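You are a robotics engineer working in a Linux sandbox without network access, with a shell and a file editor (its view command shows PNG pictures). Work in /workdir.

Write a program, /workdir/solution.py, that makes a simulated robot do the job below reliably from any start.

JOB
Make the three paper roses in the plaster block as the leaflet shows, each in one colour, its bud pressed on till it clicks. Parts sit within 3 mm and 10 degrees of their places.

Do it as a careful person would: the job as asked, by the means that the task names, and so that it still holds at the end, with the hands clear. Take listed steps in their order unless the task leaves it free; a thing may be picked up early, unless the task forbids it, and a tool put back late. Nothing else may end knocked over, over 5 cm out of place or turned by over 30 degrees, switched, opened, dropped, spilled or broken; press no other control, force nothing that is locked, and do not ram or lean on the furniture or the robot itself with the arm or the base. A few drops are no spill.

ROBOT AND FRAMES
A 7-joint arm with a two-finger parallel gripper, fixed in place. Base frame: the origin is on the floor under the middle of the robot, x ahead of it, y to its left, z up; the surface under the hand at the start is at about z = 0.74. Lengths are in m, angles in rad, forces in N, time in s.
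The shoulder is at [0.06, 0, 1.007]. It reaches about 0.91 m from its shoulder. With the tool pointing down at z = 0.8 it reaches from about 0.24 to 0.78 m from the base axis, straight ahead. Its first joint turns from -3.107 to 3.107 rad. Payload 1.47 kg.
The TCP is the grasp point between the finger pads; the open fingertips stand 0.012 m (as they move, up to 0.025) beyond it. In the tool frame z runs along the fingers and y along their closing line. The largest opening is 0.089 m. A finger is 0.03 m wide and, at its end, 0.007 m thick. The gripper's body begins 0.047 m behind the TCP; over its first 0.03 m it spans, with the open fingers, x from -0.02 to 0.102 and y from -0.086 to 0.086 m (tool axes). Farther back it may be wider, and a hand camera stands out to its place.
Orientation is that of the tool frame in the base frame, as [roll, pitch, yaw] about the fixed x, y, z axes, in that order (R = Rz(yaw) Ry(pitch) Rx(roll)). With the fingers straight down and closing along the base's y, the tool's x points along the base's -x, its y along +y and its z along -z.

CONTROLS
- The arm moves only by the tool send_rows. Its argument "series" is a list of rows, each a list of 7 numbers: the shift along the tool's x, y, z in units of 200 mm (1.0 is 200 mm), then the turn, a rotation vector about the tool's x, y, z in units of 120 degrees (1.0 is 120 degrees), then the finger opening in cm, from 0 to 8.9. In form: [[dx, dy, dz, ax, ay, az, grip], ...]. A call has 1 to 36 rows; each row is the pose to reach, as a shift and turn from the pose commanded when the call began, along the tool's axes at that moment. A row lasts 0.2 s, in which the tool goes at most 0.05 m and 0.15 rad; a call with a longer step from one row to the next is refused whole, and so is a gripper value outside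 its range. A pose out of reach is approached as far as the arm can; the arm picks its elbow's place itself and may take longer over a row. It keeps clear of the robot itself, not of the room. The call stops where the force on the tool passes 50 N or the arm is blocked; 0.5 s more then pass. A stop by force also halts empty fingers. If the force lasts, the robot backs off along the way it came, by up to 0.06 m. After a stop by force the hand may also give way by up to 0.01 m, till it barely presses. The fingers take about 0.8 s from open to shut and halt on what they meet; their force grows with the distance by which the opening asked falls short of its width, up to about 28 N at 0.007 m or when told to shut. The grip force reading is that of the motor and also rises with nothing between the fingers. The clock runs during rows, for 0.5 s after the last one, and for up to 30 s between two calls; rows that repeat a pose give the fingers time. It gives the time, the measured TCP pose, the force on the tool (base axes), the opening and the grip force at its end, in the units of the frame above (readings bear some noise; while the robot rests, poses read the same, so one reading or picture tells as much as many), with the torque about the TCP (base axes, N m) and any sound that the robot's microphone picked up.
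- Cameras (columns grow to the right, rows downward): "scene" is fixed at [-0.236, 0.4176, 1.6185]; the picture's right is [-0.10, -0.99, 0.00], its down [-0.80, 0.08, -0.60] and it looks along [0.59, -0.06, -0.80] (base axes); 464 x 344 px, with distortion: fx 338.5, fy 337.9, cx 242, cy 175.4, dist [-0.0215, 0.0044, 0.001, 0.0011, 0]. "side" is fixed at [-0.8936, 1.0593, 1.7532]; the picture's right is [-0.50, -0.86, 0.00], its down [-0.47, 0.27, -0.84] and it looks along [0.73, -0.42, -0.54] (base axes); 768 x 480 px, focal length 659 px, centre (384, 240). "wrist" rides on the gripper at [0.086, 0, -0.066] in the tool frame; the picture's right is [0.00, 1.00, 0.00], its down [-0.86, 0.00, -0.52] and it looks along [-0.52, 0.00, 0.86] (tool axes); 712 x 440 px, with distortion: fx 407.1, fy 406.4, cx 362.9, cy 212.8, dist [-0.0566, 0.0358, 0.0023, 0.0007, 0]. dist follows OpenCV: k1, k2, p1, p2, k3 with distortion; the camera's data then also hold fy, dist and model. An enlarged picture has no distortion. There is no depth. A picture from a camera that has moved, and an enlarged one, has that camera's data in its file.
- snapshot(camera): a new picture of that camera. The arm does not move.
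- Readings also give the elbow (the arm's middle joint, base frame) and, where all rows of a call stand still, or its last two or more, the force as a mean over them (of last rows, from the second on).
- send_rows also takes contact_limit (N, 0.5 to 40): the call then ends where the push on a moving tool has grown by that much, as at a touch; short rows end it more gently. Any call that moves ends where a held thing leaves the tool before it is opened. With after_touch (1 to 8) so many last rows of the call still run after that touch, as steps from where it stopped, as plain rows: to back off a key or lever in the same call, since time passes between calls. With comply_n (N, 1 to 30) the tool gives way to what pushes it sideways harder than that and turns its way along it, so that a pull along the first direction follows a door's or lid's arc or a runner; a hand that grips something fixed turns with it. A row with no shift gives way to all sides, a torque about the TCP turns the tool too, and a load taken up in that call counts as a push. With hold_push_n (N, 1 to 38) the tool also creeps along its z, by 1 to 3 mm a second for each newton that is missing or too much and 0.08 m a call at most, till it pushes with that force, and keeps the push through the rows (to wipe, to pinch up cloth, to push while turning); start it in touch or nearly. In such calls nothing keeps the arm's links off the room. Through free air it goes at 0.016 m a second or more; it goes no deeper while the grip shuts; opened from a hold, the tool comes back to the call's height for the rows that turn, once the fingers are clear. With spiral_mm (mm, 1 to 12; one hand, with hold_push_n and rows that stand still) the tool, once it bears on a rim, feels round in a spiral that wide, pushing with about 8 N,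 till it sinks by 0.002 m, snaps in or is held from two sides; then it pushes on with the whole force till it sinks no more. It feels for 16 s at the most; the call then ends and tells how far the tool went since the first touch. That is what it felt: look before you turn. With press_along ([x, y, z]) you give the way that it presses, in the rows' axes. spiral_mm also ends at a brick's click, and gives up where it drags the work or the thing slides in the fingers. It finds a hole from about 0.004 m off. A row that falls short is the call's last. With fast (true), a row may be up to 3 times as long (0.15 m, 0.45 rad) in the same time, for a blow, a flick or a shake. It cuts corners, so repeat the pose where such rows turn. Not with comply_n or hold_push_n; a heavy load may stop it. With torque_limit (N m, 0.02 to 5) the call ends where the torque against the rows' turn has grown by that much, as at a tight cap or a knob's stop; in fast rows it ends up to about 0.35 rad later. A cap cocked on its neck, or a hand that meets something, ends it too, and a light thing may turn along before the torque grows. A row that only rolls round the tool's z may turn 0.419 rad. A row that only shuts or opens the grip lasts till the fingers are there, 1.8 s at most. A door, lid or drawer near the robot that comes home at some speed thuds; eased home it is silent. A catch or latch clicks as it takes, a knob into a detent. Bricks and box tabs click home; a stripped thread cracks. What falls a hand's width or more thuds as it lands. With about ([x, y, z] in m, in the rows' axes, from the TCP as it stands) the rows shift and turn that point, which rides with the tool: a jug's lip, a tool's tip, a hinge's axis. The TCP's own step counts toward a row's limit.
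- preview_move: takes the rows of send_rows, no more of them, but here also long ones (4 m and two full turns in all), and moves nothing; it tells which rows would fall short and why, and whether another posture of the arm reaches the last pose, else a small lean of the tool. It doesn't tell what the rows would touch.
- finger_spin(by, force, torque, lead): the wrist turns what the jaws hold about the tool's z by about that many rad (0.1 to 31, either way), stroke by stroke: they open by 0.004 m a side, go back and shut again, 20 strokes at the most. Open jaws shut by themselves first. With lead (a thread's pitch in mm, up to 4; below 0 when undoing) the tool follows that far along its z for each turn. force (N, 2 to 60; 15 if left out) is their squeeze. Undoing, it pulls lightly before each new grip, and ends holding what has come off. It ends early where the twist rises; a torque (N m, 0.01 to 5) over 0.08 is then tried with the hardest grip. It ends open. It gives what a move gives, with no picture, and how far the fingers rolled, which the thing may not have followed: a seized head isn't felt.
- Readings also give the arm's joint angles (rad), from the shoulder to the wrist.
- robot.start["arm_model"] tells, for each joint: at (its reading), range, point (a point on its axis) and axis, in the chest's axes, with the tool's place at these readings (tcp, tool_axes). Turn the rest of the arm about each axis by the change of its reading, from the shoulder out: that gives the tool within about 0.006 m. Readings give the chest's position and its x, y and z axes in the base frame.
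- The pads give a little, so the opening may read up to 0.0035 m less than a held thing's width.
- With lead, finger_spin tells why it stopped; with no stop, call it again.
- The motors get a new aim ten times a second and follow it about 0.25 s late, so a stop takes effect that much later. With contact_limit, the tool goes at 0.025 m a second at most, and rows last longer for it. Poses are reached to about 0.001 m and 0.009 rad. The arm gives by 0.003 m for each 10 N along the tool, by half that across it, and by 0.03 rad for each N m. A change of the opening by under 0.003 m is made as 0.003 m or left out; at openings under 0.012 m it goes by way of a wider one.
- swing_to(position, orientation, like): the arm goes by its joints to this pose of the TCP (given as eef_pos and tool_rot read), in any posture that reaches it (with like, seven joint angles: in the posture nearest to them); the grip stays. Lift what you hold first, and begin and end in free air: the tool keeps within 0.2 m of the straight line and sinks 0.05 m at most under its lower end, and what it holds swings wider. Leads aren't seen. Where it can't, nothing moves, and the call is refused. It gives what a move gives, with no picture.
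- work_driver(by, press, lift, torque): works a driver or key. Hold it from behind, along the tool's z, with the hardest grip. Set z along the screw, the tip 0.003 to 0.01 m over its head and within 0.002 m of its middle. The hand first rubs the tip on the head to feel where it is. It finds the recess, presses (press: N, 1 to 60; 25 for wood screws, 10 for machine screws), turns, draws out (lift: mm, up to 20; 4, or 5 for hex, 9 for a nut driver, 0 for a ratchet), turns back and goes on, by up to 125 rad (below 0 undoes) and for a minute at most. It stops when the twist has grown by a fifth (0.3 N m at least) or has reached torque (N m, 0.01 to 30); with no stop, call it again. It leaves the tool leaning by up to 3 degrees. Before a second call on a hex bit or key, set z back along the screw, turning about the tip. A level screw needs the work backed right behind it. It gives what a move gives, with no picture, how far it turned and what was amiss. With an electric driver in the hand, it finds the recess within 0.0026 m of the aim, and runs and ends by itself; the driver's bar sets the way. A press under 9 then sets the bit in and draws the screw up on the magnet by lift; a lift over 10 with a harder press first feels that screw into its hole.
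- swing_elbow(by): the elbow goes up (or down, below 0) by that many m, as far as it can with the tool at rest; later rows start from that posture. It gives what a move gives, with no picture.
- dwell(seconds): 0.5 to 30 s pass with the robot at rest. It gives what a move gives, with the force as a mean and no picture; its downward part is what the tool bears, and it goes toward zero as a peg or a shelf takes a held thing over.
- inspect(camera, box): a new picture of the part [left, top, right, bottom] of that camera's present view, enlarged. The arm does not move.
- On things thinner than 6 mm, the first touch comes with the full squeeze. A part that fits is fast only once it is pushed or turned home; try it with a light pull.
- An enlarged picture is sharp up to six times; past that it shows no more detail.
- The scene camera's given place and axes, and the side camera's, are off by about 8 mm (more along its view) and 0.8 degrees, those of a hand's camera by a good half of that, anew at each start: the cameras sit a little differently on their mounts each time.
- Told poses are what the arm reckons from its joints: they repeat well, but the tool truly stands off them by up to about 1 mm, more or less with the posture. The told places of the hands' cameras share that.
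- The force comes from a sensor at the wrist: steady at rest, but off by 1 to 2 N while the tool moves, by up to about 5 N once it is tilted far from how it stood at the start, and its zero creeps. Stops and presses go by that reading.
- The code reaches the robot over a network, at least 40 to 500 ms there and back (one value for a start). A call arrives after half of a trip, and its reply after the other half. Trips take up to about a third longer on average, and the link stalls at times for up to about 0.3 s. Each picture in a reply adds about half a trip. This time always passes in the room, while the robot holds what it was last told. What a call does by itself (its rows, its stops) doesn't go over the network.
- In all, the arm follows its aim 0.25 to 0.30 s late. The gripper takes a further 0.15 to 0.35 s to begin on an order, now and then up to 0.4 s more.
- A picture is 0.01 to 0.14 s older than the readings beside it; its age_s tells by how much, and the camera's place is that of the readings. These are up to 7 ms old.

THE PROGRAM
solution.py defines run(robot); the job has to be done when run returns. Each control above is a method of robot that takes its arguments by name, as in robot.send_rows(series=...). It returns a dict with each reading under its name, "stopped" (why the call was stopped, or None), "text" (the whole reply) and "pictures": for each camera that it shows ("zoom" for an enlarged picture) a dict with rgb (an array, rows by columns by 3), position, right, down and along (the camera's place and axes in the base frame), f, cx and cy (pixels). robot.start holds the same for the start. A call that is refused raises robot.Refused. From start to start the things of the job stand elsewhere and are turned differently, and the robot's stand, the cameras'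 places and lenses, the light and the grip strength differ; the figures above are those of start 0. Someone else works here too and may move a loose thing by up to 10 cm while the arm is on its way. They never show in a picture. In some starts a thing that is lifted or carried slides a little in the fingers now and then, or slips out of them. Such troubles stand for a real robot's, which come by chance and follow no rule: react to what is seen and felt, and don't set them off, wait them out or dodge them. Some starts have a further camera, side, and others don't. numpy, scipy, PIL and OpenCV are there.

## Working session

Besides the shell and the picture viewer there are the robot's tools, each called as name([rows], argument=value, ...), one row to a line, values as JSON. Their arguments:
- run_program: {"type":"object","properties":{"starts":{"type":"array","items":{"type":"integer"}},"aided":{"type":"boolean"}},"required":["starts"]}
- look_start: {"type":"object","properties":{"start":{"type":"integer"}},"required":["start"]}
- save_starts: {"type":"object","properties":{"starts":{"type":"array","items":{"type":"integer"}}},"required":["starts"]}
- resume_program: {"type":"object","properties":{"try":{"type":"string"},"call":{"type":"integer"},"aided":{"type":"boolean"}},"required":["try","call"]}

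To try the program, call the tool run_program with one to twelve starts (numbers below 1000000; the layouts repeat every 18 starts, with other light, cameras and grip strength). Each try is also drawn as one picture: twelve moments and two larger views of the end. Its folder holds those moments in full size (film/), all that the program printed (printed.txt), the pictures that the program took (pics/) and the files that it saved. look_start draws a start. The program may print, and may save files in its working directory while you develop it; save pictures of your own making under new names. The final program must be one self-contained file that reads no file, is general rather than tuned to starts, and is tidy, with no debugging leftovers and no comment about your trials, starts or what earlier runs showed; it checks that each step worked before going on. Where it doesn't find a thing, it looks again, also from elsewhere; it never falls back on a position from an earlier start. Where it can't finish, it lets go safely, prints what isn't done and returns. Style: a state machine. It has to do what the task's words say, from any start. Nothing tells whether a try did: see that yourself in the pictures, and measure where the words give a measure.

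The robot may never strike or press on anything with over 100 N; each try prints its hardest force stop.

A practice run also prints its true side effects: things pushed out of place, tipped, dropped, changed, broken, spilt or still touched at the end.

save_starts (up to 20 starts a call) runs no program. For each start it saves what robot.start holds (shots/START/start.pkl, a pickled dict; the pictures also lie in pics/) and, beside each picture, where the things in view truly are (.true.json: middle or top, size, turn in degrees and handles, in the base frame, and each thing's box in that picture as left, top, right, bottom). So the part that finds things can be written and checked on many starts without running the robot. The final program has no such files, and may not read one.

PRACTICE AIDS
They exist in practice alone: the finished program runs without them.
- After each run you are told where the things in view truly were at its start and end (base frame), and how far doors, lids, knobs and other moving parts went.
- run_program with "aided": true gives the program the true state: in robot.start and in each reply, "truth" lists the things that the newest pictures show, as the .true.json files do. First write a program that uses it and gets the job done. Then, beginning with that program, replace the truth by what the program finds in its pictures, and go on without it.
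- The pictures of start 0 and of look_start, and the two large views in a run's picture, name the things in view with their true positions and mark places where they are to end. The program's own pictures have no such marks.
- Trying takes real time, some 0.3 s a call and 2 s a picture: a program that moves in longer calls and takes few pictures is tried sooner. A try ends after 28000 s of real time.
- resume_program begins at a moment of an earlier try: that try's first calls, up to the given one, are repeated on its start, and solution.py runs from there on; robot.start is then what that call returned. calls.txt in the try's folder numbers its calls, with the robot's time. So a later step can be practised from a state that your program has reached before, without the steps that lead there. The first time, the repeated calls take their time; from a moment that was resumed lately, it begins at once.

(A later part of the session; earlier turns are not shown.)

run_program(starts=[84,85,86,87,88,89,90,91,92,93,94,95])

```text
start 84: the program ran to its end; ended at 1060 s after 749 calls; force stops 0; side effects: none; picture: runs/052_start84/film.png
truly, at the start (base frame, m): plaster block middle [0.428, 0.384, 0.765], turned -103.0 degrees; rose stem middle [0.203, 0.68, 0.815], turned -42.0 degrees; green calyx middle [0.206, 0.55, 0.763], turned -42.0 degrees; red large petal ring middle [0.079, 0.583, 0.755], turned -39.0 degrees; red medium petal ring middle [0.707, -0.027, 0.754], turned -137.0 degrees; red small petal ring middle [0.257, 0.692, 0.756], turned -147.0 degrees; rose stem middle [0.336, 0.559, 0.815], turned -42.0 degrees; green calyx middle [0.208, 0.419, 0.763], turned -42.0 degrees; cream large petal ring middle [0.257, 0.596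, 0.756], turned 135.0 degrees; cream medium petal ring middle [0.49, 0.133, 0.756], turned 76.0 degrees; cream small petal ring middle [0.637, 0.182, 0.756], turned -124.0 degrees; rose stem middle [0.626, 0.267, 0.815], turned -36.0 degrees; green calyx middle [0.773, 0.162, 0.763], turned -36.0 degrees; pink large petal ring middle [0.672, 0.315, 0.751], turned 153.0 degrees; pink medium petal ring middle [0.157, 0.644, 0.756], turned 172.0 degrees; pink small petal ring middle [0.556, 0.078, 0.756], turned 87.0 degrees
truly, at the end (base frame, m): plaster block middle [0.428, 0.384, 0.765], turned -103.0 degrees; rose stem middle [0.411, 0.306, 0.824], turned -103.0 degrees; green calyx middle [0.411, 0.307, 0.868], turned -42.0 degrees; red large petal ring middle [0.446, 0.462, 0.877], turned 47.0 degrees; red medium petal ring middle [0.446, 0.462, 0.883], turned -163.0 degrees; red small petal ring middle [0.446, 0.461, 0.888], turned -133.0 degrees; rose stem middle [0.428, 0.384, 0.824], turned -103.0 degrees; green calyx middle [0.429, 0.385, 0.868], turned -43.0 degrees; cream large petal ring middle [0.428, 0.385, 0.877], turned 47.0 degrees; cream medium petal ring middle [0.428, 0.385, 0.883], turned 77.0 degrees; cream small petal ring middle [0.429, 0.384, 0.888], turned -133.0 degrees; rose stem middle [0.446, 0.462, 0.824], turned -102.0 degrees; green calyx middle [0.446, 0.462, 0.868], turned 15.0 degrees; pink large petal ring middle [0.411, 0.307, 0.877], turned -13.0 degrees; pink medium petal ring middle [0.411, 0.306, 0.883], turned 77.0 degrees; pink small petal ring middle [0.411, 0.307, 0.888], turned 47.0 degrees
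The three roses are made.

start 85: the program ran to its end; ended at 1642 s after 1013 calls; force stops 0; side effects: none; picture: runs/052_start85/film.png
truly, at the start (base frame, m): plaster block middle [0.469, 0.003, 0.765], turned -40.0 degrees; rose stem middle [0.569, 0.417, 0.815], turned -100.0 degrees; green calyx middle [0.46, 0.344, 0.763], turned -100.0 degrees; red large petal ring middle [0.47, 0.226, 0.755], turned 55.0 degrees; red medium petal ring middle [0.619, -0.329, 0.754], turned 29.0 degrees; red small petal ring middle [0.389, 0.488, 0.756], turned 128.0 degrees; rose stem middle [0.539, 0.239, 0.815], turned -100.0 degrees; green calyx middle [0.352, 0.271, 0.763], turned -100.0 degrees; cream large petal ring middle [0.554, 0.328, 0.767], turned -100.0 degrees; cream medium petal ring middle [0.526, -0.35, 0.756], turned 110.0 degrees; cream small petal ring middle [0.457, -0.356, 0.756], turned -146.0 degrees; rose stem middle [0.567, -0.251, 0.815], turned -98.0 degrees; green calyx middle [0.544, -0.43, 0.763], turned -98.0 degrees; pink large petal ring middle [0.473, -0.239, 0.767], turned -98.0 degrees; pink medium petal ring middle [0.598, 0.194, 0.751], turned 25.0 degrees; pink small petal ring middle [0.343, -0.292, 0.756], turned 176.0 degrees
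truly, at the end (base frame, m): plaster block middle [0.469, 0.003, 0.765], turned -40.0 degrees; rose stem middle [0.469, 0.003, 0.824], turned -40.0 degrees; green calyx middle [0.469, 0.004, 0.868], turned 140.0 degrees; red large petal ring middle [0.408, 0.055, 0.877], turned -69.0 degrees; red medium petal ring middle [0.408, 0.055, 0.883], turned -159.0 degrees; red small petal ring middle [0.408, 0.055, 0.888], turned 111.0 degrees; rose stem middle [0.531, -0.048, 0.824], turned -40.0 degrees; green calyx middle [0.532, -0.049, 0.868], turned -160.0 degrees; cream large petal ring middle [0.468, 0.004, 0.877], turned 170.0 degrees; cream medium petal ring middle [0.468, 0.004, 0.883], turned -160.0 degrees; cream small petal ring middle [0.468, 0.004, 0.888], turned 170.0 degrees; rose stem middle [0.408, 0.055, 0.824], turned -39.0 degrees; green calyx middle [0.408, 0.055, 0.868], turned -159.0 degrees; pink large petal ring middle [0.531, -0.048, 0.877], turned 170.0 degrees; pink medium petal ring middle [0.532, -0.048, 0.883], turned -159.0 degrees; pink small petal ring middle [0.531, -0.048, 0.888], turned 170.0 degrees
The three roses are made.

start 86: the program ran to its end; ended at 1301 s after 891 calls; force stops 0; side effects: none; picture: runs/052_start86/film.png
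truly, at the start (base frame, m): plaster block middle [0.434, -0.057, 0.765], turned 4.0 degrees; rose stem middle [0.513, 0.322, 0.815], turned -104.0 degrees; green calyx middle [0.399, 0.258, 0.763], turned -104.0 degrees; red large petal ring middle [0.403, 0.152, 0.755], turned -17.0 degrees; red medium petal ring middle [0.536, -0.246, 0.756], turned -92.0 degrees; red small petal ring middle [0.373, 0.374, 0.756], turned -141.0 degrees; rose stem middle [0.469, 0.147, 0.815], turned -104.0 degrees; green calyx middle [0.285, 0.193, 0.763], turned -104.0 degrees; cream large petal ring middle [0.491, 0.235, 0.767], turned -104.0 degrees; cream medium petal ring middle [0.294, -0.366, 0.756], turned 105.0 degrees; cream small petal ring middle [0.388, -0.269, 0.756], turned 141.0 degrees; rose stem middle [0.493, -0.25, 0.815], turned -90.0 degrees; green calyx middle [0.493, -0.43, 0.763], turned -90.0 degrees; pink large petal ring middle [0.4, -0.443, 0.756], turned 30.0 degrees; pink medium petal ring middle [0.252, 0.319, 0.753], turned -36.0 degrees; pink small petal ring middle [0.265, -0.44, 0.756], turned -149.0 degrees
truly, at the end (base frame, m): plaster block middle [0.434, -0.057, 0.765], turned 4.0 degrees; rose stem middle [0.354, -0.063, 0.824], turned -175.0 degrees; green calyx middle [0.353, -0.064, 0.868], turned 125.0 degrees; red large petal ring middle [0.515, -0.051, 0.877], turned -146.0 degrees; red medium petal ring middle [0.515, -0.051, 0.883], turned 4.0 degrees; red small petal ring middle [0.515, -0.051, 0.888], turned 154.0 degrees; rose stem middle [0.515, -0.051, 0.825], turned -175.0 degrees; green calyx middle [0.435, -0.058, 0.868], turned 124.0 degrees; cream large petal ring middle [0.435, -0.058, 0.877], turned 93.0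 degrees; cream medium petal ring middle [0.435, -0.058, 0.883], turned -57.0 degrees; cream small petal ring middle [0.435, -0.058, 0.888], turned -27.0 degrees; rose stem middle [0.435, -0.057, 0.825], turned -176.0 degrees; green calyx middle [0.515, -0.051, 0.868], turned 125.0 degrees; pink large petal ring middle [0.353, -0.064, 0.877], turned -86.0 degrees; pink medium petal ring middle [0.353, -0.063, 0.883], turned 63.0 degrees; pink small petal ring middle [0.353, -0.063, 0.888], turned -145.0 degrees
The three roses are made.

start 87: the program ran to its end; ended at 1011 s after 752 calls; force stops 0; side effects: none; picture: runs/052_start87/film.png
truly, at the start (base frame, m): plaster block middle [0.354, 0.404, 0.765], turned 172.0 degrees; rose stem middle [0.069, 0.733, 0.815], turned -31.0 degrees; green calyx middle [0.096, 0.605, 0.763], turned -31.0 degrees; red large petal ring middle [0.025, 0.535, 0.756], turned -173.0 degrees; red medium petal ring middle [0.474, 0.118, 0.756], turned 36.0 degrees; red small petal ring middle [-0.027, 0.69, 0.752], turned -164.0 degrees; rose stem middle [0.223, 0.639, 0.815], turned -31.0 degrees; green calyx middle [0.124, 0.477, 0.763], turned -31.0 degrees; cream large petal ring middle [0.146, 0.686, 0.767], turned -31.0 degrees; cream medium petal ring middle [0.595, 0.143, 0.756], turned 35.0 degrees; cream small petal ring middle [0.393, 0.152, 0.756], turned 47.0 degrees; rose stem middle [0.523, 0.306, 0.815], turned -34.0 degrees; green calyx middle [0.673, 0.207, 0.763], turned -34.0 degrees; pink large petal ring middle [0.596, 0.227, 0.755], turned -36.0 degrees; pink medium petal ring middle [-0.075, 0.612, 0.752], turned 132.0 degrees; pink small petal ring middle [0.577, 0.009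, 0.756], turned -12.0 degrees
truly, at the end (base frame, m): plaster block middle [0.354, 0.404, 0.765], turned 172.0 degrees; rose stem middle [0.434, 0.393, 0.824], turned -8.0 degrees; green calyx middle [0.355, 0.404, 0.868], turned -68.0 degrees; red large petal ring middle [0.275, 0.417, 0.877], turned -158.0 degrees; red medium petal ring middle [0.276, 0.417, 0.883], turned 113.0 degrees; red small petal ring middle [0.277, 0.416, 0.888], turned -157.0 degrees; rose stem middle [0.354, 0.404, 0.824], turned -8.0 degrees; green calyx middle [0.434, 0.393, 0.868], turned -68.0 degrees; cream large petal ring middle [0.355, 0.405, 0.877], turned -98.0 degrees; cream medium petal ring middle [0.355, 0.405, 0.883], turned 53.0 degrees; cream small petal ring middle [0.354, 0.405, 0.888], turned -34.0 degrees; rose stem middle [0.276, 0.416, 0.824], turned -8.0 degrees; green calyx middle [0.276, 0.417, 0.868], turned -128.0 degrees; pink large petal ring middle [0.434, 0.393, 0.877], turned 81.0 degrees; pink medium petal ring middle [0.435, 0.392, 0.883], turned -128.0 degrees; pink small petal ring middle [0.434, 0.393, 0.888], turned 22.0 degrees
The three roses are made.

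start 88: the program ran to its end; ended at 1002 s after 731 calls; force stops 0; side effects: none; picture: runs/052_start88/film.png
truly, at the start (base frame, m): plaster block middle [0.467, 0.263, 0.765], turned 68.0 degrees; rose stem middle [0.206, 0.619, 0.815], turned -41.0 degrees; green calyx middle [0.212, 0.488, 0.763], turned -41.0 degrees; red large petal ring middle [0.335, 0.434, 0.755], turned 138.0 degrees; red medium petal ring middle [0.667, -0.045, 0.756], turned -3.0 degrees; red small petal ring middle [0.218, 0.665, 0.756], turned -131.0 degrees; rose stem middle [0.343, 0.502, 0.815], turned -41.0 degrees; green calyx middle [0.218, 0.358, 0.763], turned -41.0 degrees; cream large petal ring middle [0.274, 0.56, 0.767], turned -41.0 degrees; cream medium petal ring middle [0.579, -0.063, 0.756], turned 118.0 degrees; cream small petal ring middle [0.685, 0.074, 0.756], turned 31.0 degrees; rose stem middle [0.684, 0.186, 0.815], turned -54.0 degrees; green calyx middle [0.79, 0.04, 0.763], turned -54.0 degrees; pink large petal ring middle [0.575, 0.129, 0.755], turned 71.0 degrees; pink medium petal ring middle [0.173, 0.441, 0.756], turned -138.0 degrees; pink small petal ring middle [0.534, -0.013, 0.756], turned -80.0 degrees
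truly, at the end (base frame, m): plaster block middle [0.467, 0.263, 0.765], turned 68.0 degrees; rose stem middle [0.467, 0.263, 0.824], turned -112.0 degrees; green calyx middle [0.496, 0.337, 0.868], turned 8.0 degrees; red large petal ring middle [0.496, 0.337, 0.877], turned 98.0 degrees; red medium petal ring middle [0.496, 0.337, 0.883], turned -112.0 degrees; red small petal ring middle [0.496, 0.337, 0.888], turned -142.0 degrees; rose stem middle [0.438, 0.189, 0.824], turned -112.0 degrees; green calyx middle [0.438, 0.189, 0.868], turned 8.0 degrees; cream large petal ring middle [0.467, 0.263, 0.877], turned -82.0 degrees; cream medium petal ring middle [0.467, 0.263, 0.883], turned -172.0 degrees; cream small petal ring middle [0.467, 0.263, 0.888], turned 38.0 degrees; rose stem middle [0.496, 0.337, 0.824], turned -112.0 degrees; green calyx middle [0.467, 0.263, 0.868], turned -171.0 degrees; pink large petal ring middle [0.438, 0.189, 0.877], turned 38.0 degrees; pink medium petal ring middle [0.438, 0.188, 0.883], turned -52.0 degrees; pink small petal ring middle [0.439, 0.189, 0.888], turned -142.0 degrees
The three roses are made.

start 89: the program ran to its end; ended at 1303 s after 827 calls; force stops 0; side effects: none; picture: runs/052_start89/film.png
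truly, at the start (base frame, m): plaster block middle [0.497, 0.092, 0.765], turned 32.0 degrees; rose stem middle [0.529, 0.506, 0.815], turned -92.0 degrees; green calyx middle [0.432, 0.419, 0.763], turned -92.0 degrees; red large petal ring middle [0.361, 0.543, 0.755], turned -131.0 degrees; red medium petal ring middle [0.597, -0.252, 0.751], turned 73.0 degrees; red small petal ring middle [0.373, 0.402, 0.756], turned -51.0 degrees; rose stem middle [0.524, 0.326, 0.815], turned -92.0 degrees; green calyx middle [0.335, 0.332, 0.763], turned -92.0 degrees; cream large petal ring middle [0.5, 0.419, 0.756], turned -171.0 degrees; cream medium petal ring middle [0.277, -0.255, 0.753], turned 100.0 degrees; cream small petal ring middle [0.334, -0.008, 0.751], turned 172.0 degrees; rose stem middle [0.532, -0.07, 0.815], turned -91.0 degrees; green calyx middle [0.531, -0.25, 0.763], turned -91.0 degrees; pink large petal ring middle [0.464, -0.082, 0.755], turned -158.0 degrees; pink medium petal ring middle [0.473, 0.538, 0.756], turned 49.0 degrees; pink small petal ring middle [0.322, -0.103, 0.756], turned -103.0 degrees
truly, at the end (base frame, m): plaster block middle [0.497, 0.092, 0.765], turned 32.0 degrees; rose stem middle [0.497, 0.091, 0.824], turned -148.0 degrees; green calyx middle [0.428, 0.05, 0.868], turned 92.0 degrees; red large petal ring middle [0.565, 0.134, 0.877], turned 121.0 degrees; red medium petal ring middle [0.565, 0.134, 0.883], turned 30.0 degrees; red small petal ring middle [0.565, 0.134, 0.888], turned -178.0 degrees; rose stem middle [0.428, 0.05, 0.824], turned -148.0 degrees; green calyx middle [0.498, 0.091, 0.868], turned -148.0 degrees; cream large petal ring middle [0.498, 0.091, 0.877], turned 2.0 degrees; cream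 medium petal ring middle [0.498, 0.092, 0.883], turned -28.0 degrees; cream small petal ring middle [0.497, 0.092, 0.888], turned 122.0 degrees; rose stem middle [0.565, 0.134, 0.824], turned -148.0 degrees; green calyx middle [0.566, 0.134, 0.868], turned -148.0 degrees; pink large petal ring middle [0.428, 0.05, 0.877], turned -118.0 degrees; pink medium petal ring middle [0.428, 0.05, 0.883], turned 93.0 degrees; pink small petal ring middle [0.428, 0.05, 0.888], turned 179.0 degrees
The three roses are made.

start 90: the program ran to its end; ended at 1327 s after 921 calls; force stops 0; side effects: none; picture: runs/052_start90/film.png
truly, at the start (base frame, m): plaster block middle [0.428, 0.411, 0.765], turned 25.0 degrees; rose stem middle [0.165, 0.719, 0.815], turned -40.0 degrees; green calyx middle [0.173, 0.588, 0.763], turned -40.0 degrees; red large petal ring middle [0.277, 0.501, 0.755], turned -171.0 degrees; red medium petal ring middle [0.487, 0.148, 0.756], turned -3.0 degrees; red small petal ring middle [0.086, 0.485, 0.756], turned -73.0 degrees; rose stem middle [0.303, 0.603, 0.815], turned -40.0 degrees; green calyx middle [0.181, 0.458, 0.763], turned -40.0 degrees; cream large petal ring middle [0.234, 0.661, 0.767], turned -40.0 degrees; cream medium petal ring middle [0.391, 0.123, 0.753], turned 112.0 degrees; cream small petal ring middle [0.59, 0.354, 0.756], turned -141.0 degrees; rose stem middle [0.576, 0.294, 0.815], turned -46.0 degrees; green calyx middle [0.7, 0.165, 0.763], turned -46.0 degrees; pink large petal ring middle [0.624, 0.211, 0.757], turned 129.0 degrees; pink medium petal ring middle [0.032, 0.591, 0.756], turned 52.0 degrees; pink small petal ring middle [0.639, 0.043, 0.756], turned 101.0 degrees
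truly, at the end (base frame, m): plaster block middle [0.428, 0.411, 0.765], turned 25.0 degrees; rose stem middle [0.501, 0.445, 0.824], turned 25.0 degrees; green calyx middle [0.428, 0.411, 0.868], turned -35.0 degrees; red large petal ring middle [0.355, 0.378, 0.877], turned 113.0 degrees; red medium petal ring middle [0.355, 0.378, 0.883], turned 84.0 degrees; red small petal ring middle [0.355, 0.378, 0.888], turned -126.0 degrees; rose stem middle [0.428, 0.411, 0.824], turned 24.0 degrees; green calyx middle [0.355, 0.379, 0.868], turned 84.0 degrees; cream large petal ring middle [0.428, 0.411, 0.877], turned -66.0 degrees; cream medium petal ring middle [0.428, 0.411, 0.883], turned 84.0 degrees; cream small petal ring middle [0.428, 0.411, 0.888], turned -126.0 degrees; rose stem middle [0.355, 0.378, 0.824], turned 22.0 degrees; green calyx middle [0.501, 0.445, 0.868], turned -35.0 degrees; pink large petal ring middle [0.501, 0.444, 0.877], turned 55.0 degrees; pink medium petal ring middle [0.501, 0.444, 0.883], turned -155.0 degrees; pink small petal ring middle [0.501, 0.445, 0.888], turned 54.0 degrees
The three roses are made.

start 91: the program ran to its end; ended at 1085 s after 752 calls; force stops 0; side effects: none; picture: runs/052_start91/film.png
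truly, at the start (base frame, m): plaster block middle [0.421, 0.383, 0.765], turned 83.0 degrees; rose stem middle [0.171, 0.723, 0.815], turned -38.0 degrees; green calyx middle [0.183, 0.592, 0.763], turned -38.0 degrees; red large petal ring middle [0.226, 0.532, 0.756], turned 140.0 degrees; red medium petal ring middle [0.571, 0.201, 0.756], turned -61.0 degrees; red small petal ring middle [0.161, 0.406, 0.751], turned -116.0 degrees; rose stem middle [0.312, 0.612, 0.815], turned -38.0 degrees; green calyx middle [0.195, 0.462, 0.763], turned -38.0 degrees; cream large petal ring middle [0.242, 0.667, 0.767], turned -38.0 degrees; cream medium petal ring middle [0.674, 0.294, 0.756], turned 150.0 degrees; cream small petal ring middle [0.38, 0.161, 0.752], turned 153.0 degrees; rose stem middle [0.612, 0.289, 0.815], turned -51.0 degrees; green calyx middle [0.726, 0.15, 0.763], turned -51.0 degrees; pink large petal ring middle [0.591, 0.049, 0.757], turned 165.0 degrees; pink medium petal ring middle [0.129, 0.495, 0.757], turned -164.0 degrees; pink small petal ring middle [0.507, 0.015, 0.751], turned 97.0 degrees
truly, at the end (base frame, m): plaster block middle [0.421, 0.383, 0.765], turned 83.0 degrees; rose stem middle [0.412, 0.304, 0.824], turned -96.0 degrees; green calyx middle [0.42, 0.383, 0.868], turned -37.0 degrees; red large petal ring middle [0.43, 0.463, 0.877], turned 113.0 degrees; red medium petal ring middle [0.43, 0.464, 0.883], turned -36.0 degrees; red small petal ring middle [0.431, 0.463, 0.888], turned 173.0 degrees; rose stem middle [0.421, 0.383, 0.824], turned -97.0 degrees; green calyx middle [0.413, 0.304, 0.868], turned 23.0 degrees; cream large petal ring middle [0.42, 0.383, 0.877], turned -67.0 degrees; cream medium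 petal ring middle [0.42, 0.383, 0.883], turned -156.0 degrees; cream small petal ring middle [0.42, 0.383, 0.888], turned -66.0 degrees; rose stem middle [0.43, 0.463, 0.824], turned -97.0 degrees; green calyx middle [0.43, 0.464, 0.868], turned 23.0 degrees; pink large petal ring middle [0.413, 0.304, 0.877], turned -127.0 degrees; pink medium petal ring middle [0.413, 0.304, 0.883], turned -96.0 degrees; pink small petal ring middle [0.413, 0.304, 0.888], turned 113.0 degrees
The three roses are made.

start 92: the program ran to its end; ended at 1804 s after 1042 calls; force stops 0; side effects: none; picture: runs/052_start92/film.png
truly, at the start (base frame, m): plaster block middle [0.486, -0.044, 0.765], turned 18.0 degrees; rose stem middle [0.543, 0.355, 0.815], turned -95.0 degrees; green calyx middle [0.44, 0.274, 0.763], turned -95.0 degrees; red large petal ring middle [0.409, 0.147, 0.755], turned 90.0 degrees; red medium petal ring middle [0.599, -0.282, 0.752], turned 169.0 degrees; red small petal ring middle [0.312, 0.397, 0.756], turned -34.0 degrees; rose stem middle [0.528, 0.176, 0.815], turned -95.0 degrees; green calyx middle [0.338, 0.192, 0.763], turned -95.0 degrees; cream large petal ring middle [0.535, 0.266, 0.767], turned -95.0 degrees; cream medium petal ring middle [0.297, -0.267, 0.756], turned -8.0 degrees; cream small petal ring middle [0.4, -0.325, 0.756], turned -162.0 degrees; rose stem middle [0.522, -0.218, 0.815], turned -80.0 degrees; green calyx middle [0.554, -0.395, 0.763], turned -80.0 degrees; pink large petal ring middle [0.402, -0.405, 0.755], turned -175.0 degrees; pink medium petal ring middle [0.283, 0.314, 0.752], turned -72.0 degrees; pink small petal ring middle [0.334, -0.353, 0.756], turned 145.0 degrees
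truly, at the end (base frame, m): plaster block middle [0.486, -0.044, 0.765], turned 18.0 degrees; rose stem middle [0.563, -0.019, 0.824], turned -161.0 degrees; green calyx middle [0.487, -0.045, 0.868], turned 79.0 degrees; red large petal ring middle [0.563, -0.019, 0.877], turned -12.0 degrees; red medium petal ring middle [0.563, -0.019, 0.883], turned -42.0 degrees; red small petal ring middle [0.563, -0.019, 0.888], turned -73.0 degrees; rose stem middle [0.411, -0.07, 0.824], turned -161.0 degrees; green calyx middle [0.563, -0.019, 0.868], turned 77.0 degrees; cream large petal ring middle [0.487, -0.045, 0.877], turned 168.0 degrees; cream medium petal ring middle [0.487, -0.045, 0.883], turned 19.0 degrees; cream small petal ring middle [0.487, -0.045, 0.888], turned 168.0 degrees; rose stem middle [0.487, -0.044, 0.824], turned -161.0 degrees; green calyx middle [0.411, -0.07, 0.868], turned -161.0 degrees; pink large petal ring middle [0.411, -0.071, 0.877], turned -132.0 degrees; pink medium petal ring middle [0.411, -0.07, 0.883], turned -161.0 degrees; pink small petal ring middle [0.41, -0.07, 0.888], turned 109.0 degrees
The three roses are made.

start 93: the program ran to its end; ended at 1211 s after 811 calls; force stops 0; side effects: none; picture: runs/052_start93/film.png
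truly, at the start (base frame, m): plaster block middle [0.438, 0.327, 0.765], turned 17.0 degrees; rose stem middle [0.199, 0.616, 0.815], turned -46.0 degrees; green calyx middle [0.193, 0.485, 0.763], turned -46.0 degrees; red large petal ring middle [0.07, 0.543, 0.755], turned 155.0 degrees; red medium petal ring middle [0.419, 0.082, 0.753], turned 32.0 degrees; red small petal ring middle [0.046, 0.437, 0.756], turned 84.0 degrees; rose stem middle [0.324, 0.486, 0.815], turned -46.0 degrees; green calyx middle [0.187, 0.355, 0.763], turned -46.0 degrees; cream large petal ring middle [0.261, 0.551, 0.767], turned -46.0 degrees; cream medium petal ring middle [0.507, 0.095, 0.756], turned 25.0 degrees; cream small petal ring middle [0.475, -0.007, 0.752], turned -9.0 degrees; rose stem middle [0.615, 0.244, 0.815], turned -54.0 degrees; green calyx middle [0.722, 0.098, 0.763], turned -54.0 degrees; pink large petal ring middle [0.542, 0.225, 0.755], turned -133.0 degrees; pink medium petal ring middle [0.119, 0.594, 0.756], turned -36.0 degrees; pink small petal ring middle [0.659, 0.135, 0.756], turned 104.0 degrees
truly, at the end (base frame, m): plaster block middle [0.438, 0.327, 0.765], turned 17.0 degrees; rose stem middle [0.438, 0.327, 0.824], turned 18.0 degrees; green calyx middle [0.514, 0.352, 0.868], turned -103.0 degrees; red large petal ring middle [0.361, 0.305, 0.877], turned -133.0 degrees; red medium petal ring middle [0.361, 0.305, 0.883], turned -103.0 degrees; red small petal ring middle [0.361, 0.305, 0.888], turned 47.0 degrees; rose stem middle [0.514, 0.351, 0.824], turned 17.0 degrees; green calyx middle [0.439, 0.327, 0.868], turned 78.0 degrees; cream large petal ring middle [0.439, 0.327, 0.877], turned -12.0 degrees; cream medium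 petal ring middle [0.439, 0.327, 0.883], turned 79.0 degrees; cream small petal ring middle [0.44, 0.327, 0.888], turned -133.0 degrees; rose stem middle [0.361, 0.305, 0.824], turned 17.0 degrees; green calyx middle [0.361, 0.305, 0.868], turned -43.0 degrees; pink large petal ring middle [0.514, 0.352, 0.877], turned 167.0 degrees; pink medium petal ring middle [0.514, 0.351, 0.883], turned -43.0 degrees; pink small petal ring middle [0.514, 0.351, 0.888], turned 47.0 degrees
The three roses are made.

start 94: the program ran to its end; ended at 1230 s after 842 calls; force stops 0; side effects: none; picture: runs/052_start94/film.png
truly, at the start (base frame, m): plaster block middle [0.517, 0.006, 0.765], turned -136.0 degrees; rose stem middle [0.526, 0.411, 0.815], turned -91.0 degrees; green calyx middle [0.43, 0.322, 0.763], turned -91.0 degrees; red large petal ring middle [0.305, 0.469, 0.754], turned 133.0 degrees; red medium petal ring middle [0.459, -0.356, 0.756], turned 5.0 degrees; red small petal ring middle [0.297, 0.3, 0.756], turned 115.0 degrees; rose stem middle [0.524, 0.231, 0.815], turned -91.0 degrees; green calyx middle [0.334, 0.233, 0.763], turned -91.0 degrees; cream large petal ring middle [0.525, 0.321, 0.767], turned -91.0 degrees; cream medium petal ring middle [0.379, -0.304, 0.756], turned -9.0 degrees; cream small petal ring middle [0.467, -0.419, 0.756], turned -97.0 degrees; rose stem middle [0.557, -0.226, 0.815], turned -91.0 degrees; green calyx middle [0.554, -0.405, 0.763], turned -91.0 degrees; pink large petal ring middle [0.468, -0.275, 0.755], turned 25.0 degrees; pink medium petal ring middle [0.416, 0.436, 0.756], turned 85.0 degrees; pink small petal ring middle [0.393, -0.386, 0.756], turned 157.0 degrees
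truly, at the end (base frame, m): plaster block middle [0.517, 0.006, 0.765], turned -136.0 degrees; rose stem middle [0.46, -0.05, 0.824], turned -136.0 degrees; green calyx middle [0.517, 0.006, 0.868], turned -75.0 degrees; red large petal ring middle [0.574, 0.062, 0.877], turned 134.0 degrees; red medium petal ring middle [0.574, 0.061, 0.883], turned 44.0 degrees; red small petal ring middle [0.575, 0.061, 0.888], turned 15.0 degrees; rose stem middle [0.517, 0.006, 0.824], turned -136.0 degrees; green calyx middle [0.575, 0.062, 0.868], turned -75.0 degrees; cream large petal ring middle [0.517, 0.006, 0.877], turned -166.0 degrees; cream medium petal ring middle [0.517, 0.006, 0.883], turned 105.0 degrees; cream small petal ring middle [0.517, 0.006, 0.888], turned 134.0 degrees; rose stem middle [0.574, 0.062, 0.824], turned -134.0 degrees; green calyx middle [0.46, -0.05, 0.868], turned -135.0 degrees; pink large petal ring middle [0.46, -0.05, 0.877], turned -106.0 degrees; pink medium petal ring middle [0.459, -0.05, 0.883], turned -135.0 degrees; pink small petal ring middle [0.459, -0.049, 0.888], turned -106.0 degrees
The three roses are made.

start 95: the program ran to its end; ended at 1071 s after 731 calls; force stops 0; side effects: none; picture: runs/052_start95/film.png
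truly, at the start (base frame, m): plaster block middle [0.478, 0.08, 0.765], turned -155.0 degrees; rose stem middle [0.566, 0.47, 0.815], turned -92.0 degrees; green calyx middle [0.467, 0.384, 0.763], turned -92.0 degrees; red large petal ring middle [0.633, 0.464, 0.75], turned -103.0 degrees; red medium petal ring middle [0.436, -0.244, 0.756], turned -91.0 degrees; red small petal ring middle [0.414, 0.381, 0.756], turned -80.0 degrees; rose stem middle [0.558, 0.29, 0.815], turned -92.0 degrees; green calyx middle [0.368, 0.298, 0.763], turned -92.0 degrees; cream large petal ring middle [0.531, 0.386, 0.755], turned -2.0 degrees; cream medium petal ring middle [0.485, -0.409, 0.756], turned -117.0 degrees; cream small petal ring middle [0.473, -0.339, 0.756], turned 85.0 degrees; rose stem middle [0.567, -0.192, 0.815], turned -93.0 degrees; green calyx middle [0.558, -0.372, 0.763], turned -93.0 degrees; pink large petal ring middle [0.373, -0.24, 0.755], turned 86.0 degrees; pink medium petal ring middle [0.366, 0.453, 0.756], turned -71.0 degrees; pink small petal ring middle [0.304, -0.346, 0.751], turned -165.0 degrees
truly, at the end (base frame, m): plaster block middle [0.478, 0.08, 0.765], turned -155.0 degrees; rose stem middle [0.479, 0.08, 0.824], turned -155.0 degrees; green calyx middle [0.479, 0.08, 0.868], turned 145.0 degrees; red large petal ring middle [0.551, 0.114, 0.877], turned 55.0 degrees; red medium petal ring middle [0.552, 0.114, 0.883], turned -36.0 degrees; red small petal ring middle [0.552, 0.114, 0.888], turned -126.0 degrees; rose stem middle [0.406, 0.046, 0.824], turned -155.0 degrees; green calyx middle [0.405, 0.047, 0.868], turned -95.0 degrees; cream large petal ring middle [0.478, 0.079, 0.877], turned -66.0 degrees; cream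 medium petal ring middle [0.479, 0.079, 0.883], turned 85.0 degrees; cream small petal ring middle [0.479, 0.079, 0.888], turned -6.0 degrees; rose stem middle [0.551, 0.113, 0.824], turned -155.0 degrees; green calyx middle [0.552, 0.114, 0.868], turned -155.0 degrees; pink large petal ring middle [0.405, 0.047, 0.877], turned 175.0 degrees; pink medium petal ring middle [0.405, 0.047, 0.883], turned 146.0 degrees; pink small petal ring middle [0.405, 0.046, 0.888], turned 55.0 degrees
The three roses are made.
```

```bash
cd /workdir; md5sum solution.py runs/052_start84/solution.py; ls runs/052_start84/pics | tail -4; head -3 runs/052_start84/calls.txt | cut -c1-250; tail -2 runs/052_start84/calls.txt | cut -c1-250; for r in runs/052_*; do echo $r snap $(grep -c -i "snap\b" $r/calls.txt) left $(grep -c "left the tool" $r/calls.txt) thud $(grep -c -i thud $r/calls.txt); done; python3 - <<'E'
import glob,cv2,numpy as np
rows=[]
for run in sorted(glob.glob('runs/052*')):
    P=sorted(glob.glob(run+'/pics/*zoom*.png')+glob.glob(run+'/pics/*zoom*.jpg'),key=lambda p:int(p.split('/')[-1].split('_')[0]))[-6::2]; row=[]
    for p in P:
        im=cv2.imread(p); h,w=im.shape[:2]; s=min(h,w)
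        im=cv2.resize(im[(h-s)//2:(h+s)//2,(w-s)//2:(w+s)//2],(160,160),interpolation=cv2.INTER_AREA); cv2.putText(im,run[-2:],(2,14),0,.5,(0,0,0)); row.append(im)
    rows.append(np.hstack(row))
cv2.imwrite('v/a.png',np.vstack([np.hstack(rows[i:i+3]) for i in range(0,len(rows),3)]))
E
```

```text
d6524f7e9d24a8690f807b7cd092d16c  solution.py
d6524f7e9d24a8690f807b7cd092d16c  runs/052_start84/solution.py
802_zoom.json
802_zoom.png
804_zoom.json
804_zoom.png
1 1.0 s send_rows
2 4.8 s swing_to
3 5.8 s send_rows
748 1060.3 s send_rows
749 1060.4 s inspect
runs/052_start84 snap 0 left 0 thud 0
runs/052_start85 snap 0 left 0 thud 0
runs/052_start86 snap 0 left 0 thud 0
runs/052_start87 snap 0 left 0 thud 0
runs/052_start88 snap 0 left 0 thud 0
runs/052_start89 snap 0 left 0 thud 0
runs/052_start90 snap 0 left 0 thud 0
runs/052_start91 snap 0 left 0 thud 0
runs/052_start92 snap 0 left 0 thud 0
runs/052_start93 snap 0 left 0 thud 0
runs/052_start94 snap 0 left 0 thud 0
runs/052_start95 snap 0 left 0 thud 0
```

View /workdir/v/a.png

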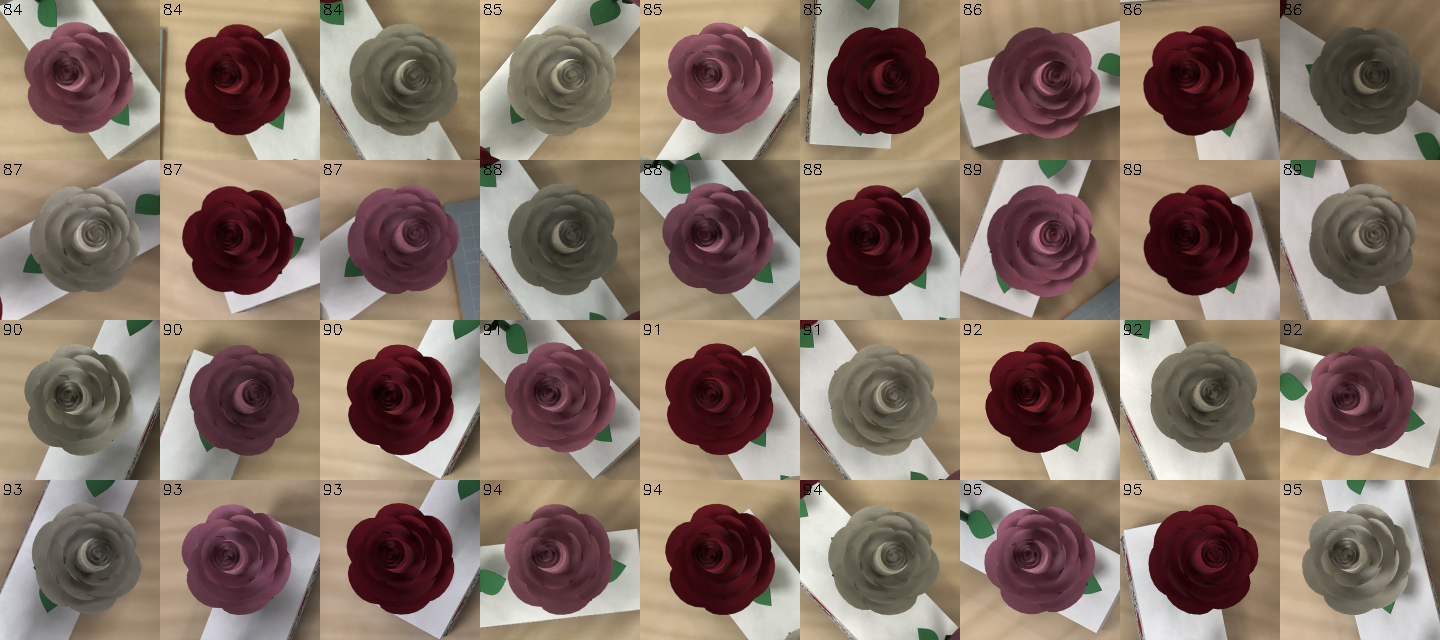

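```bash
cd /workdir; md5sum solution.py /tmp/final_052.py; wc -l solution.py; ls runs | grep 052; for d in runs/052_start*; do echo "== $d"; cat $d/printed.txt | tail -8; wc -l $d/calls.txt; done; head -60 runs/052_start84/calls.txt
```

```text
d6524f7e9d24a8690f807b7cd092d16c  solution.py
d6524f7e9d24a8690f807b7cd092d16c  /tmp/final_052.py
2266 solution.py
052_start84
052_start85
052_start86
052_start87
052_start88
052_start89
052_start90
052_start91
052_start92
052_start93
052_start94
052_start95
== runs/052_start84
The three roses are made.
749 runs/052_start84/calls.txt
== runs/052_start85
The three roses are made.
1013 runs/052_start85/calls.txt
== runs/052_start86
The three roses are made.
891 runs/052_start86/calls.txt
== runs/052_start87
The three roses are made.
752 runs/052_start87/calls.txt
== runs/052_start88
The three roses are made.
731 runs/052_start88/calls.txt
== runs/052_start89
The three roses are made.
826 runs/052_start89/calls.txt
== runs/052_start90
The three roses are made.
920 runs/052_start90/calls.txt
== runs/052_start91
The three roses are made.
752 runs/052_start91/calls.txt
== runs/052_start92
The three roses are made.
1042 runs/052_start92/calls.txt
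== runs/052_start93
The three roses are made.
810 runs/052_start93/calls.txt
== runs/052_start94
The three roses are made.
842 runs/052_start94/calls.txt
== runs/052_start95
The three roses are made.
731 runs/052_start95/calls.txt
1 1.0 s send_rows
2 4.8 s swing_to
3 5.8 s send_rows
4 6.0 s snapshot
5 7.7 s send_rows
6 7.8 s snapshot
7 9.5 s send_rows
8 9.6 s snapshot
9 11.3 s send_rows
10 11.4 s snapshot
11 13.1 s send_rows
12 13.2 s snapshot
13 14.9 s send_rows
14 15.0 s snapshot
15 16.7 s send_rows
16 16.8 s snapshot
17 18.5 s send_rows
18 18.6 s snapshot
19 20.3 s send_rows
20 20.4 s snapshot
21 22.1 s send_rows
22 22.2 s snapshot
23 23.9 s send_rows
24 24.0 s snapshot
25 25.7 s send_rows
26 26.0 s snapshot
27 27.7 s send_rows
28 27.8 s snapshot
29 29.7 s send_rows
30 29.8 s snapshot
31 31.5 s send_rows
32 31.6 s snapshot
33 32.9 s send_rows
34 33.0 s snapshot
35 34.3 s send_rows
36 34.4 s snapshot
37 49.6 s swing_to
38 51.1 s swing_to
39 51.3 s snapshot
40 53.2 s send_rows
41 53.3 s snapshot
42 55.6 s send_rows
43 55.7 s snapshot
44 58.0 s send_rows
45 58.2 s snapshot
46 60.5 s send_rows
47 60.6 s snapshot
48 63.0 s send_rows
49 63.1 s snapshot
50 65.0 s send_rows
51 65.1 s snapshot
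52 83.6 s swing_to
53 85.5 s swing_to
54 85.6 s inspect
55 87.4 s send_rows
56 87.5 s inspect
57 89.8 s send_rows
58 91.7 s swing_to
59 93.6 s swing_to
60 95.5 s swing_to
```

```bash
cd /workdir; grep -n "def \|^class " solution.py | head -200; grep -n "open(\|pickle\|truth\|imwrite\|imread" solution.py
```

```text
24:class Setback(Exception):
28:class Slip(Setback):
34:def unit(v):
39:def turn(vector):
44:def turn_vector(R):
48:def heading(angle):
52:def compass(count):
57:def lattice(spacing, *spans):
63:def wrap(angle, period=2 * np.pi):
67:def lean(axis):
74:class Pose:
77:    def __init__(self, p, R=np.eye(3)):
80:    def __mul__(self, other):
83:    def __call__(self, points):
86:    def inverse(self):
89:    def local(self, points):
92:    def shifted(self, by):
95:    def toward(self, other, share):
98:    def distance(self, other):
101:    def angle(self, other):
105:    def axis(self):
109:    def tilt(self):
113:    def spin(self):
119:def hand_axes(camera_side, pitch=0.0):
130:def finger_reach(opening):
135:def finger_boxes(opening):
149:def corners(boxes):
153:def box_distance(points, boxes):
160:class Kinematics:
163:    def __init__(self, start):
175:    def forward(self, q):
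185:    def azimuth(self, p):
188:    def radius(self, p):
191:    def solve(self, goal, seed, spare=0.0):
206:    def postures(self, goal):
230:class Arm:
233:    def __init__(self, robot):
242:    def pose(self):
247:    def joints(self):
251:    def opening(self):
255:    def pinches(self):
260:    def force(self):
263:    def move(self, goal, step=35.0, rest=0):
267:    def follow(self, legs, rest=0):
272:    def feel(self, goal, step, limit):
277:    def _send(self, legs, rest, **guard):
292:    def swing(self, goal, joints):
306:    def set_grip(self, opening):
310:    def pinch(self, width):
316:    def _resync(self):
333:def chroma(rgb):
340:def glare(rgb):
345:class Palette:
348:    def __init__(self, views):
362:    def classify(self, rgb):
373:    def is_white(self, rgb):
379:class View:
382:    def __init__(self, eye, picture, tcp, screens):
399:    def camera(self):
402:    def project(self, points, camera=None):
406:    def rays(self, pixels):
410:    def on_plane(self, pixels, height):
414:    def scale(self, point):
418:    def contains(self, pixels, margin=0):
421:    def sample(self, image, pixels, outside=0):
427:    def smooth(self):
431:    def grain(self):
435:    def outline_mask(self, bodies):
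443:    def covered(self):
448:    def classes(self):
451:    def forget(self):
457:    def behind(self, bodies):
463:    def near(self, colour):
470:    def evidence(self, colour):
481:class Eye:
484:    def __init__(self, arm):
491:    def _snapshot(self):
494:    def _screens(self, load):
499:    def _pixels(self, points):
503:    def wide(self):
506:    def close(self, centre, radius, load=None):
515:    def sees(self, tool, centre, radius, load=None):
523:    def facing(self, point, axes, distance, offset=(0.0, 0.0)):
530:def samples(line, spacing=2.5):
539:def circle(radius, height, x=0.0, count=24):
545:class Shape:
551:    def __init__(self, name, profile, outlines=(), details=()):
567:    def skin(self):
573:    def bodies(self):
578:    def radius(self):
582:    def field(self):
586:    def covers(self, points):
590:    def wall(self, points):
594:    def rays(self, points, eye):
597:    def hides(self, points, eye):
601:    def limb(self, eye):
615:    def edges(self, eye):
626:class Bowl(Shape):
633:    def __init__(self, name, profile, rim):
642:    def covers(self, points):
646:    def hides(self, points, eye):
657:class Roll(Shape):
660:    def __init__(self, name, profile, pitch, tops):
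672:    def covers(self, points):
675:    def wall(self, points):
680:class Slab(Shape):
685:    def __init__(self, name, outlines, details=()):
688:    def covers(self, points):
692:def leaf(base, tip, across, widths):
699:def rectangle(x, y, spacing):
742:def find_edges(view, points, normals, reach, colour):
772:def fit(shape, colour, views, pose, reaches=FINE, prior=None, squeezed=False, screens=()):
813:def colour_share(shape, colour, views, pose):
820:def merit(result):
824:def seek(shape, colour, views, pose, spread, screens=()):
836:def likeness(shape, colour, views, R, middles):
838:    def mean(image, points):
849:def recognise(shape, colour, views, middles):
876:def recognise_stem(views, attitudes, middles, spread):
893:def recognise_standing(views, foot):
899:def recognise_lying(views, middle, side):
912:def recognise_held(shape, view, pose, opening):
914:    def attempt(start, reaches):
918:    def likelihood(result):
937:class Mosaic:
940:    def __init__(self, views, low, high, cell):
944:    def place(self, index):
947:    def places(self):
950:    def layers(self, height):
961:    def shares(self, height, blind=(HIDDEN, PLASTER)):
969:    def match(self, image, template, radius, angles):
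983:def bench_mosaic(views, cell):
987:def local_mosaic(views, centre, reach, cell):
991:def disc(radius):
995:def find_block(views, top):
997:    def bar(u, v):
1007:def find_leaflet(views, block, table):
1009:    def card(u, v):
1027:def facing_views(views, point, count):
1035:def find_standing_stems(mosaic, table):
1049:def find_green_line(mosaic, table):
1051:    def shaft(u, v):
1060:def find_spots(mosaic, height, blind):
1077:def find_hole(view, guess, reach):
1099:def calibrate(eye, views, block):
1101:    def unpack(x):
1105:    def misses(x):
1126:def balls(points, radius):
1138:class Bench:
1141:    def __init__(self, block):
1149:    def update(self, views):
1174:    def forget(self, spot, points):
1179:    def blank(self, views, height):
1194:    def loose_spots(self, mosaic):
1201:    def off_block(self, point):
1205:    def shade(self, eye, point):
1210:    def on_mat(self, points):
1216:    def floor(self, points):
1219:    def free_places(self, shoulder, radius):
1234:    def follow_block(self, views):
1236:        def refine(pose):
1248:    def follow_stems(self, views):
1259:    def move_block(self, block):
1264:    def obstacles(self, without=None):
1279:    def clutter(self, views, part, loose):
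1299:    def gaps(self, obstacles, tool, opening, load=None):
1312:    def clearance(self, obstacles, tool, opening, load=None):
1315:    def settled(self, shape, pose):
1324:class Pilot:
1329:    def __init__(self, arm, eye, bench):
1333:    def forearm_gap(self, obstacles, joints):
1337:    def gap(self, obstacles, tool, joints):
1342:    def roomy(self, obstacles, tool, margin):
1346:    def reaches(self, obstacles, tool):
1349:    def line(self, obstacles, start, goal, joints, widening=0.0):
1362:    def arc_is_free(self, obstacles, first, last):
1368:    def exit(self, obstacles, tool, joints, height):
1383:    def routes(self, obstacles, goal):
1394:    def travel(self, goal, without=None):
1415:    def slide(self, goal, step=35.0):
1419:    def follow(self, legs):
1423:    def look_at(self, point, radius, slant=0.0):
1425:        def shade(pair):
1438:    def lift(self, upright, without):
1440:        def room(way):
1451:    def picture(self, tool, point, radius):
1455:    def peeks(self, tool, point, radius):
1480:def grasp_at(tips, axes, size, width, cost, *family):
1489:def tips_round(point, axes, slant, depth):
1496:def bowl_grasps(shape):
1511:def wedge_grasps():
1518:def stem_grasps():
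1535:def bud_grasps():
1545:def makeshift_grasps(shape):
1566:def picks(bench, obstacles, part, grasps):
1568:    def tightness(tool, back, opening):
1590:def shoving(pilot, obstacles, part, tried):
1592:    def gain(shift):
1596:    def behind(axes, way):
1619:def strain(joints):
```

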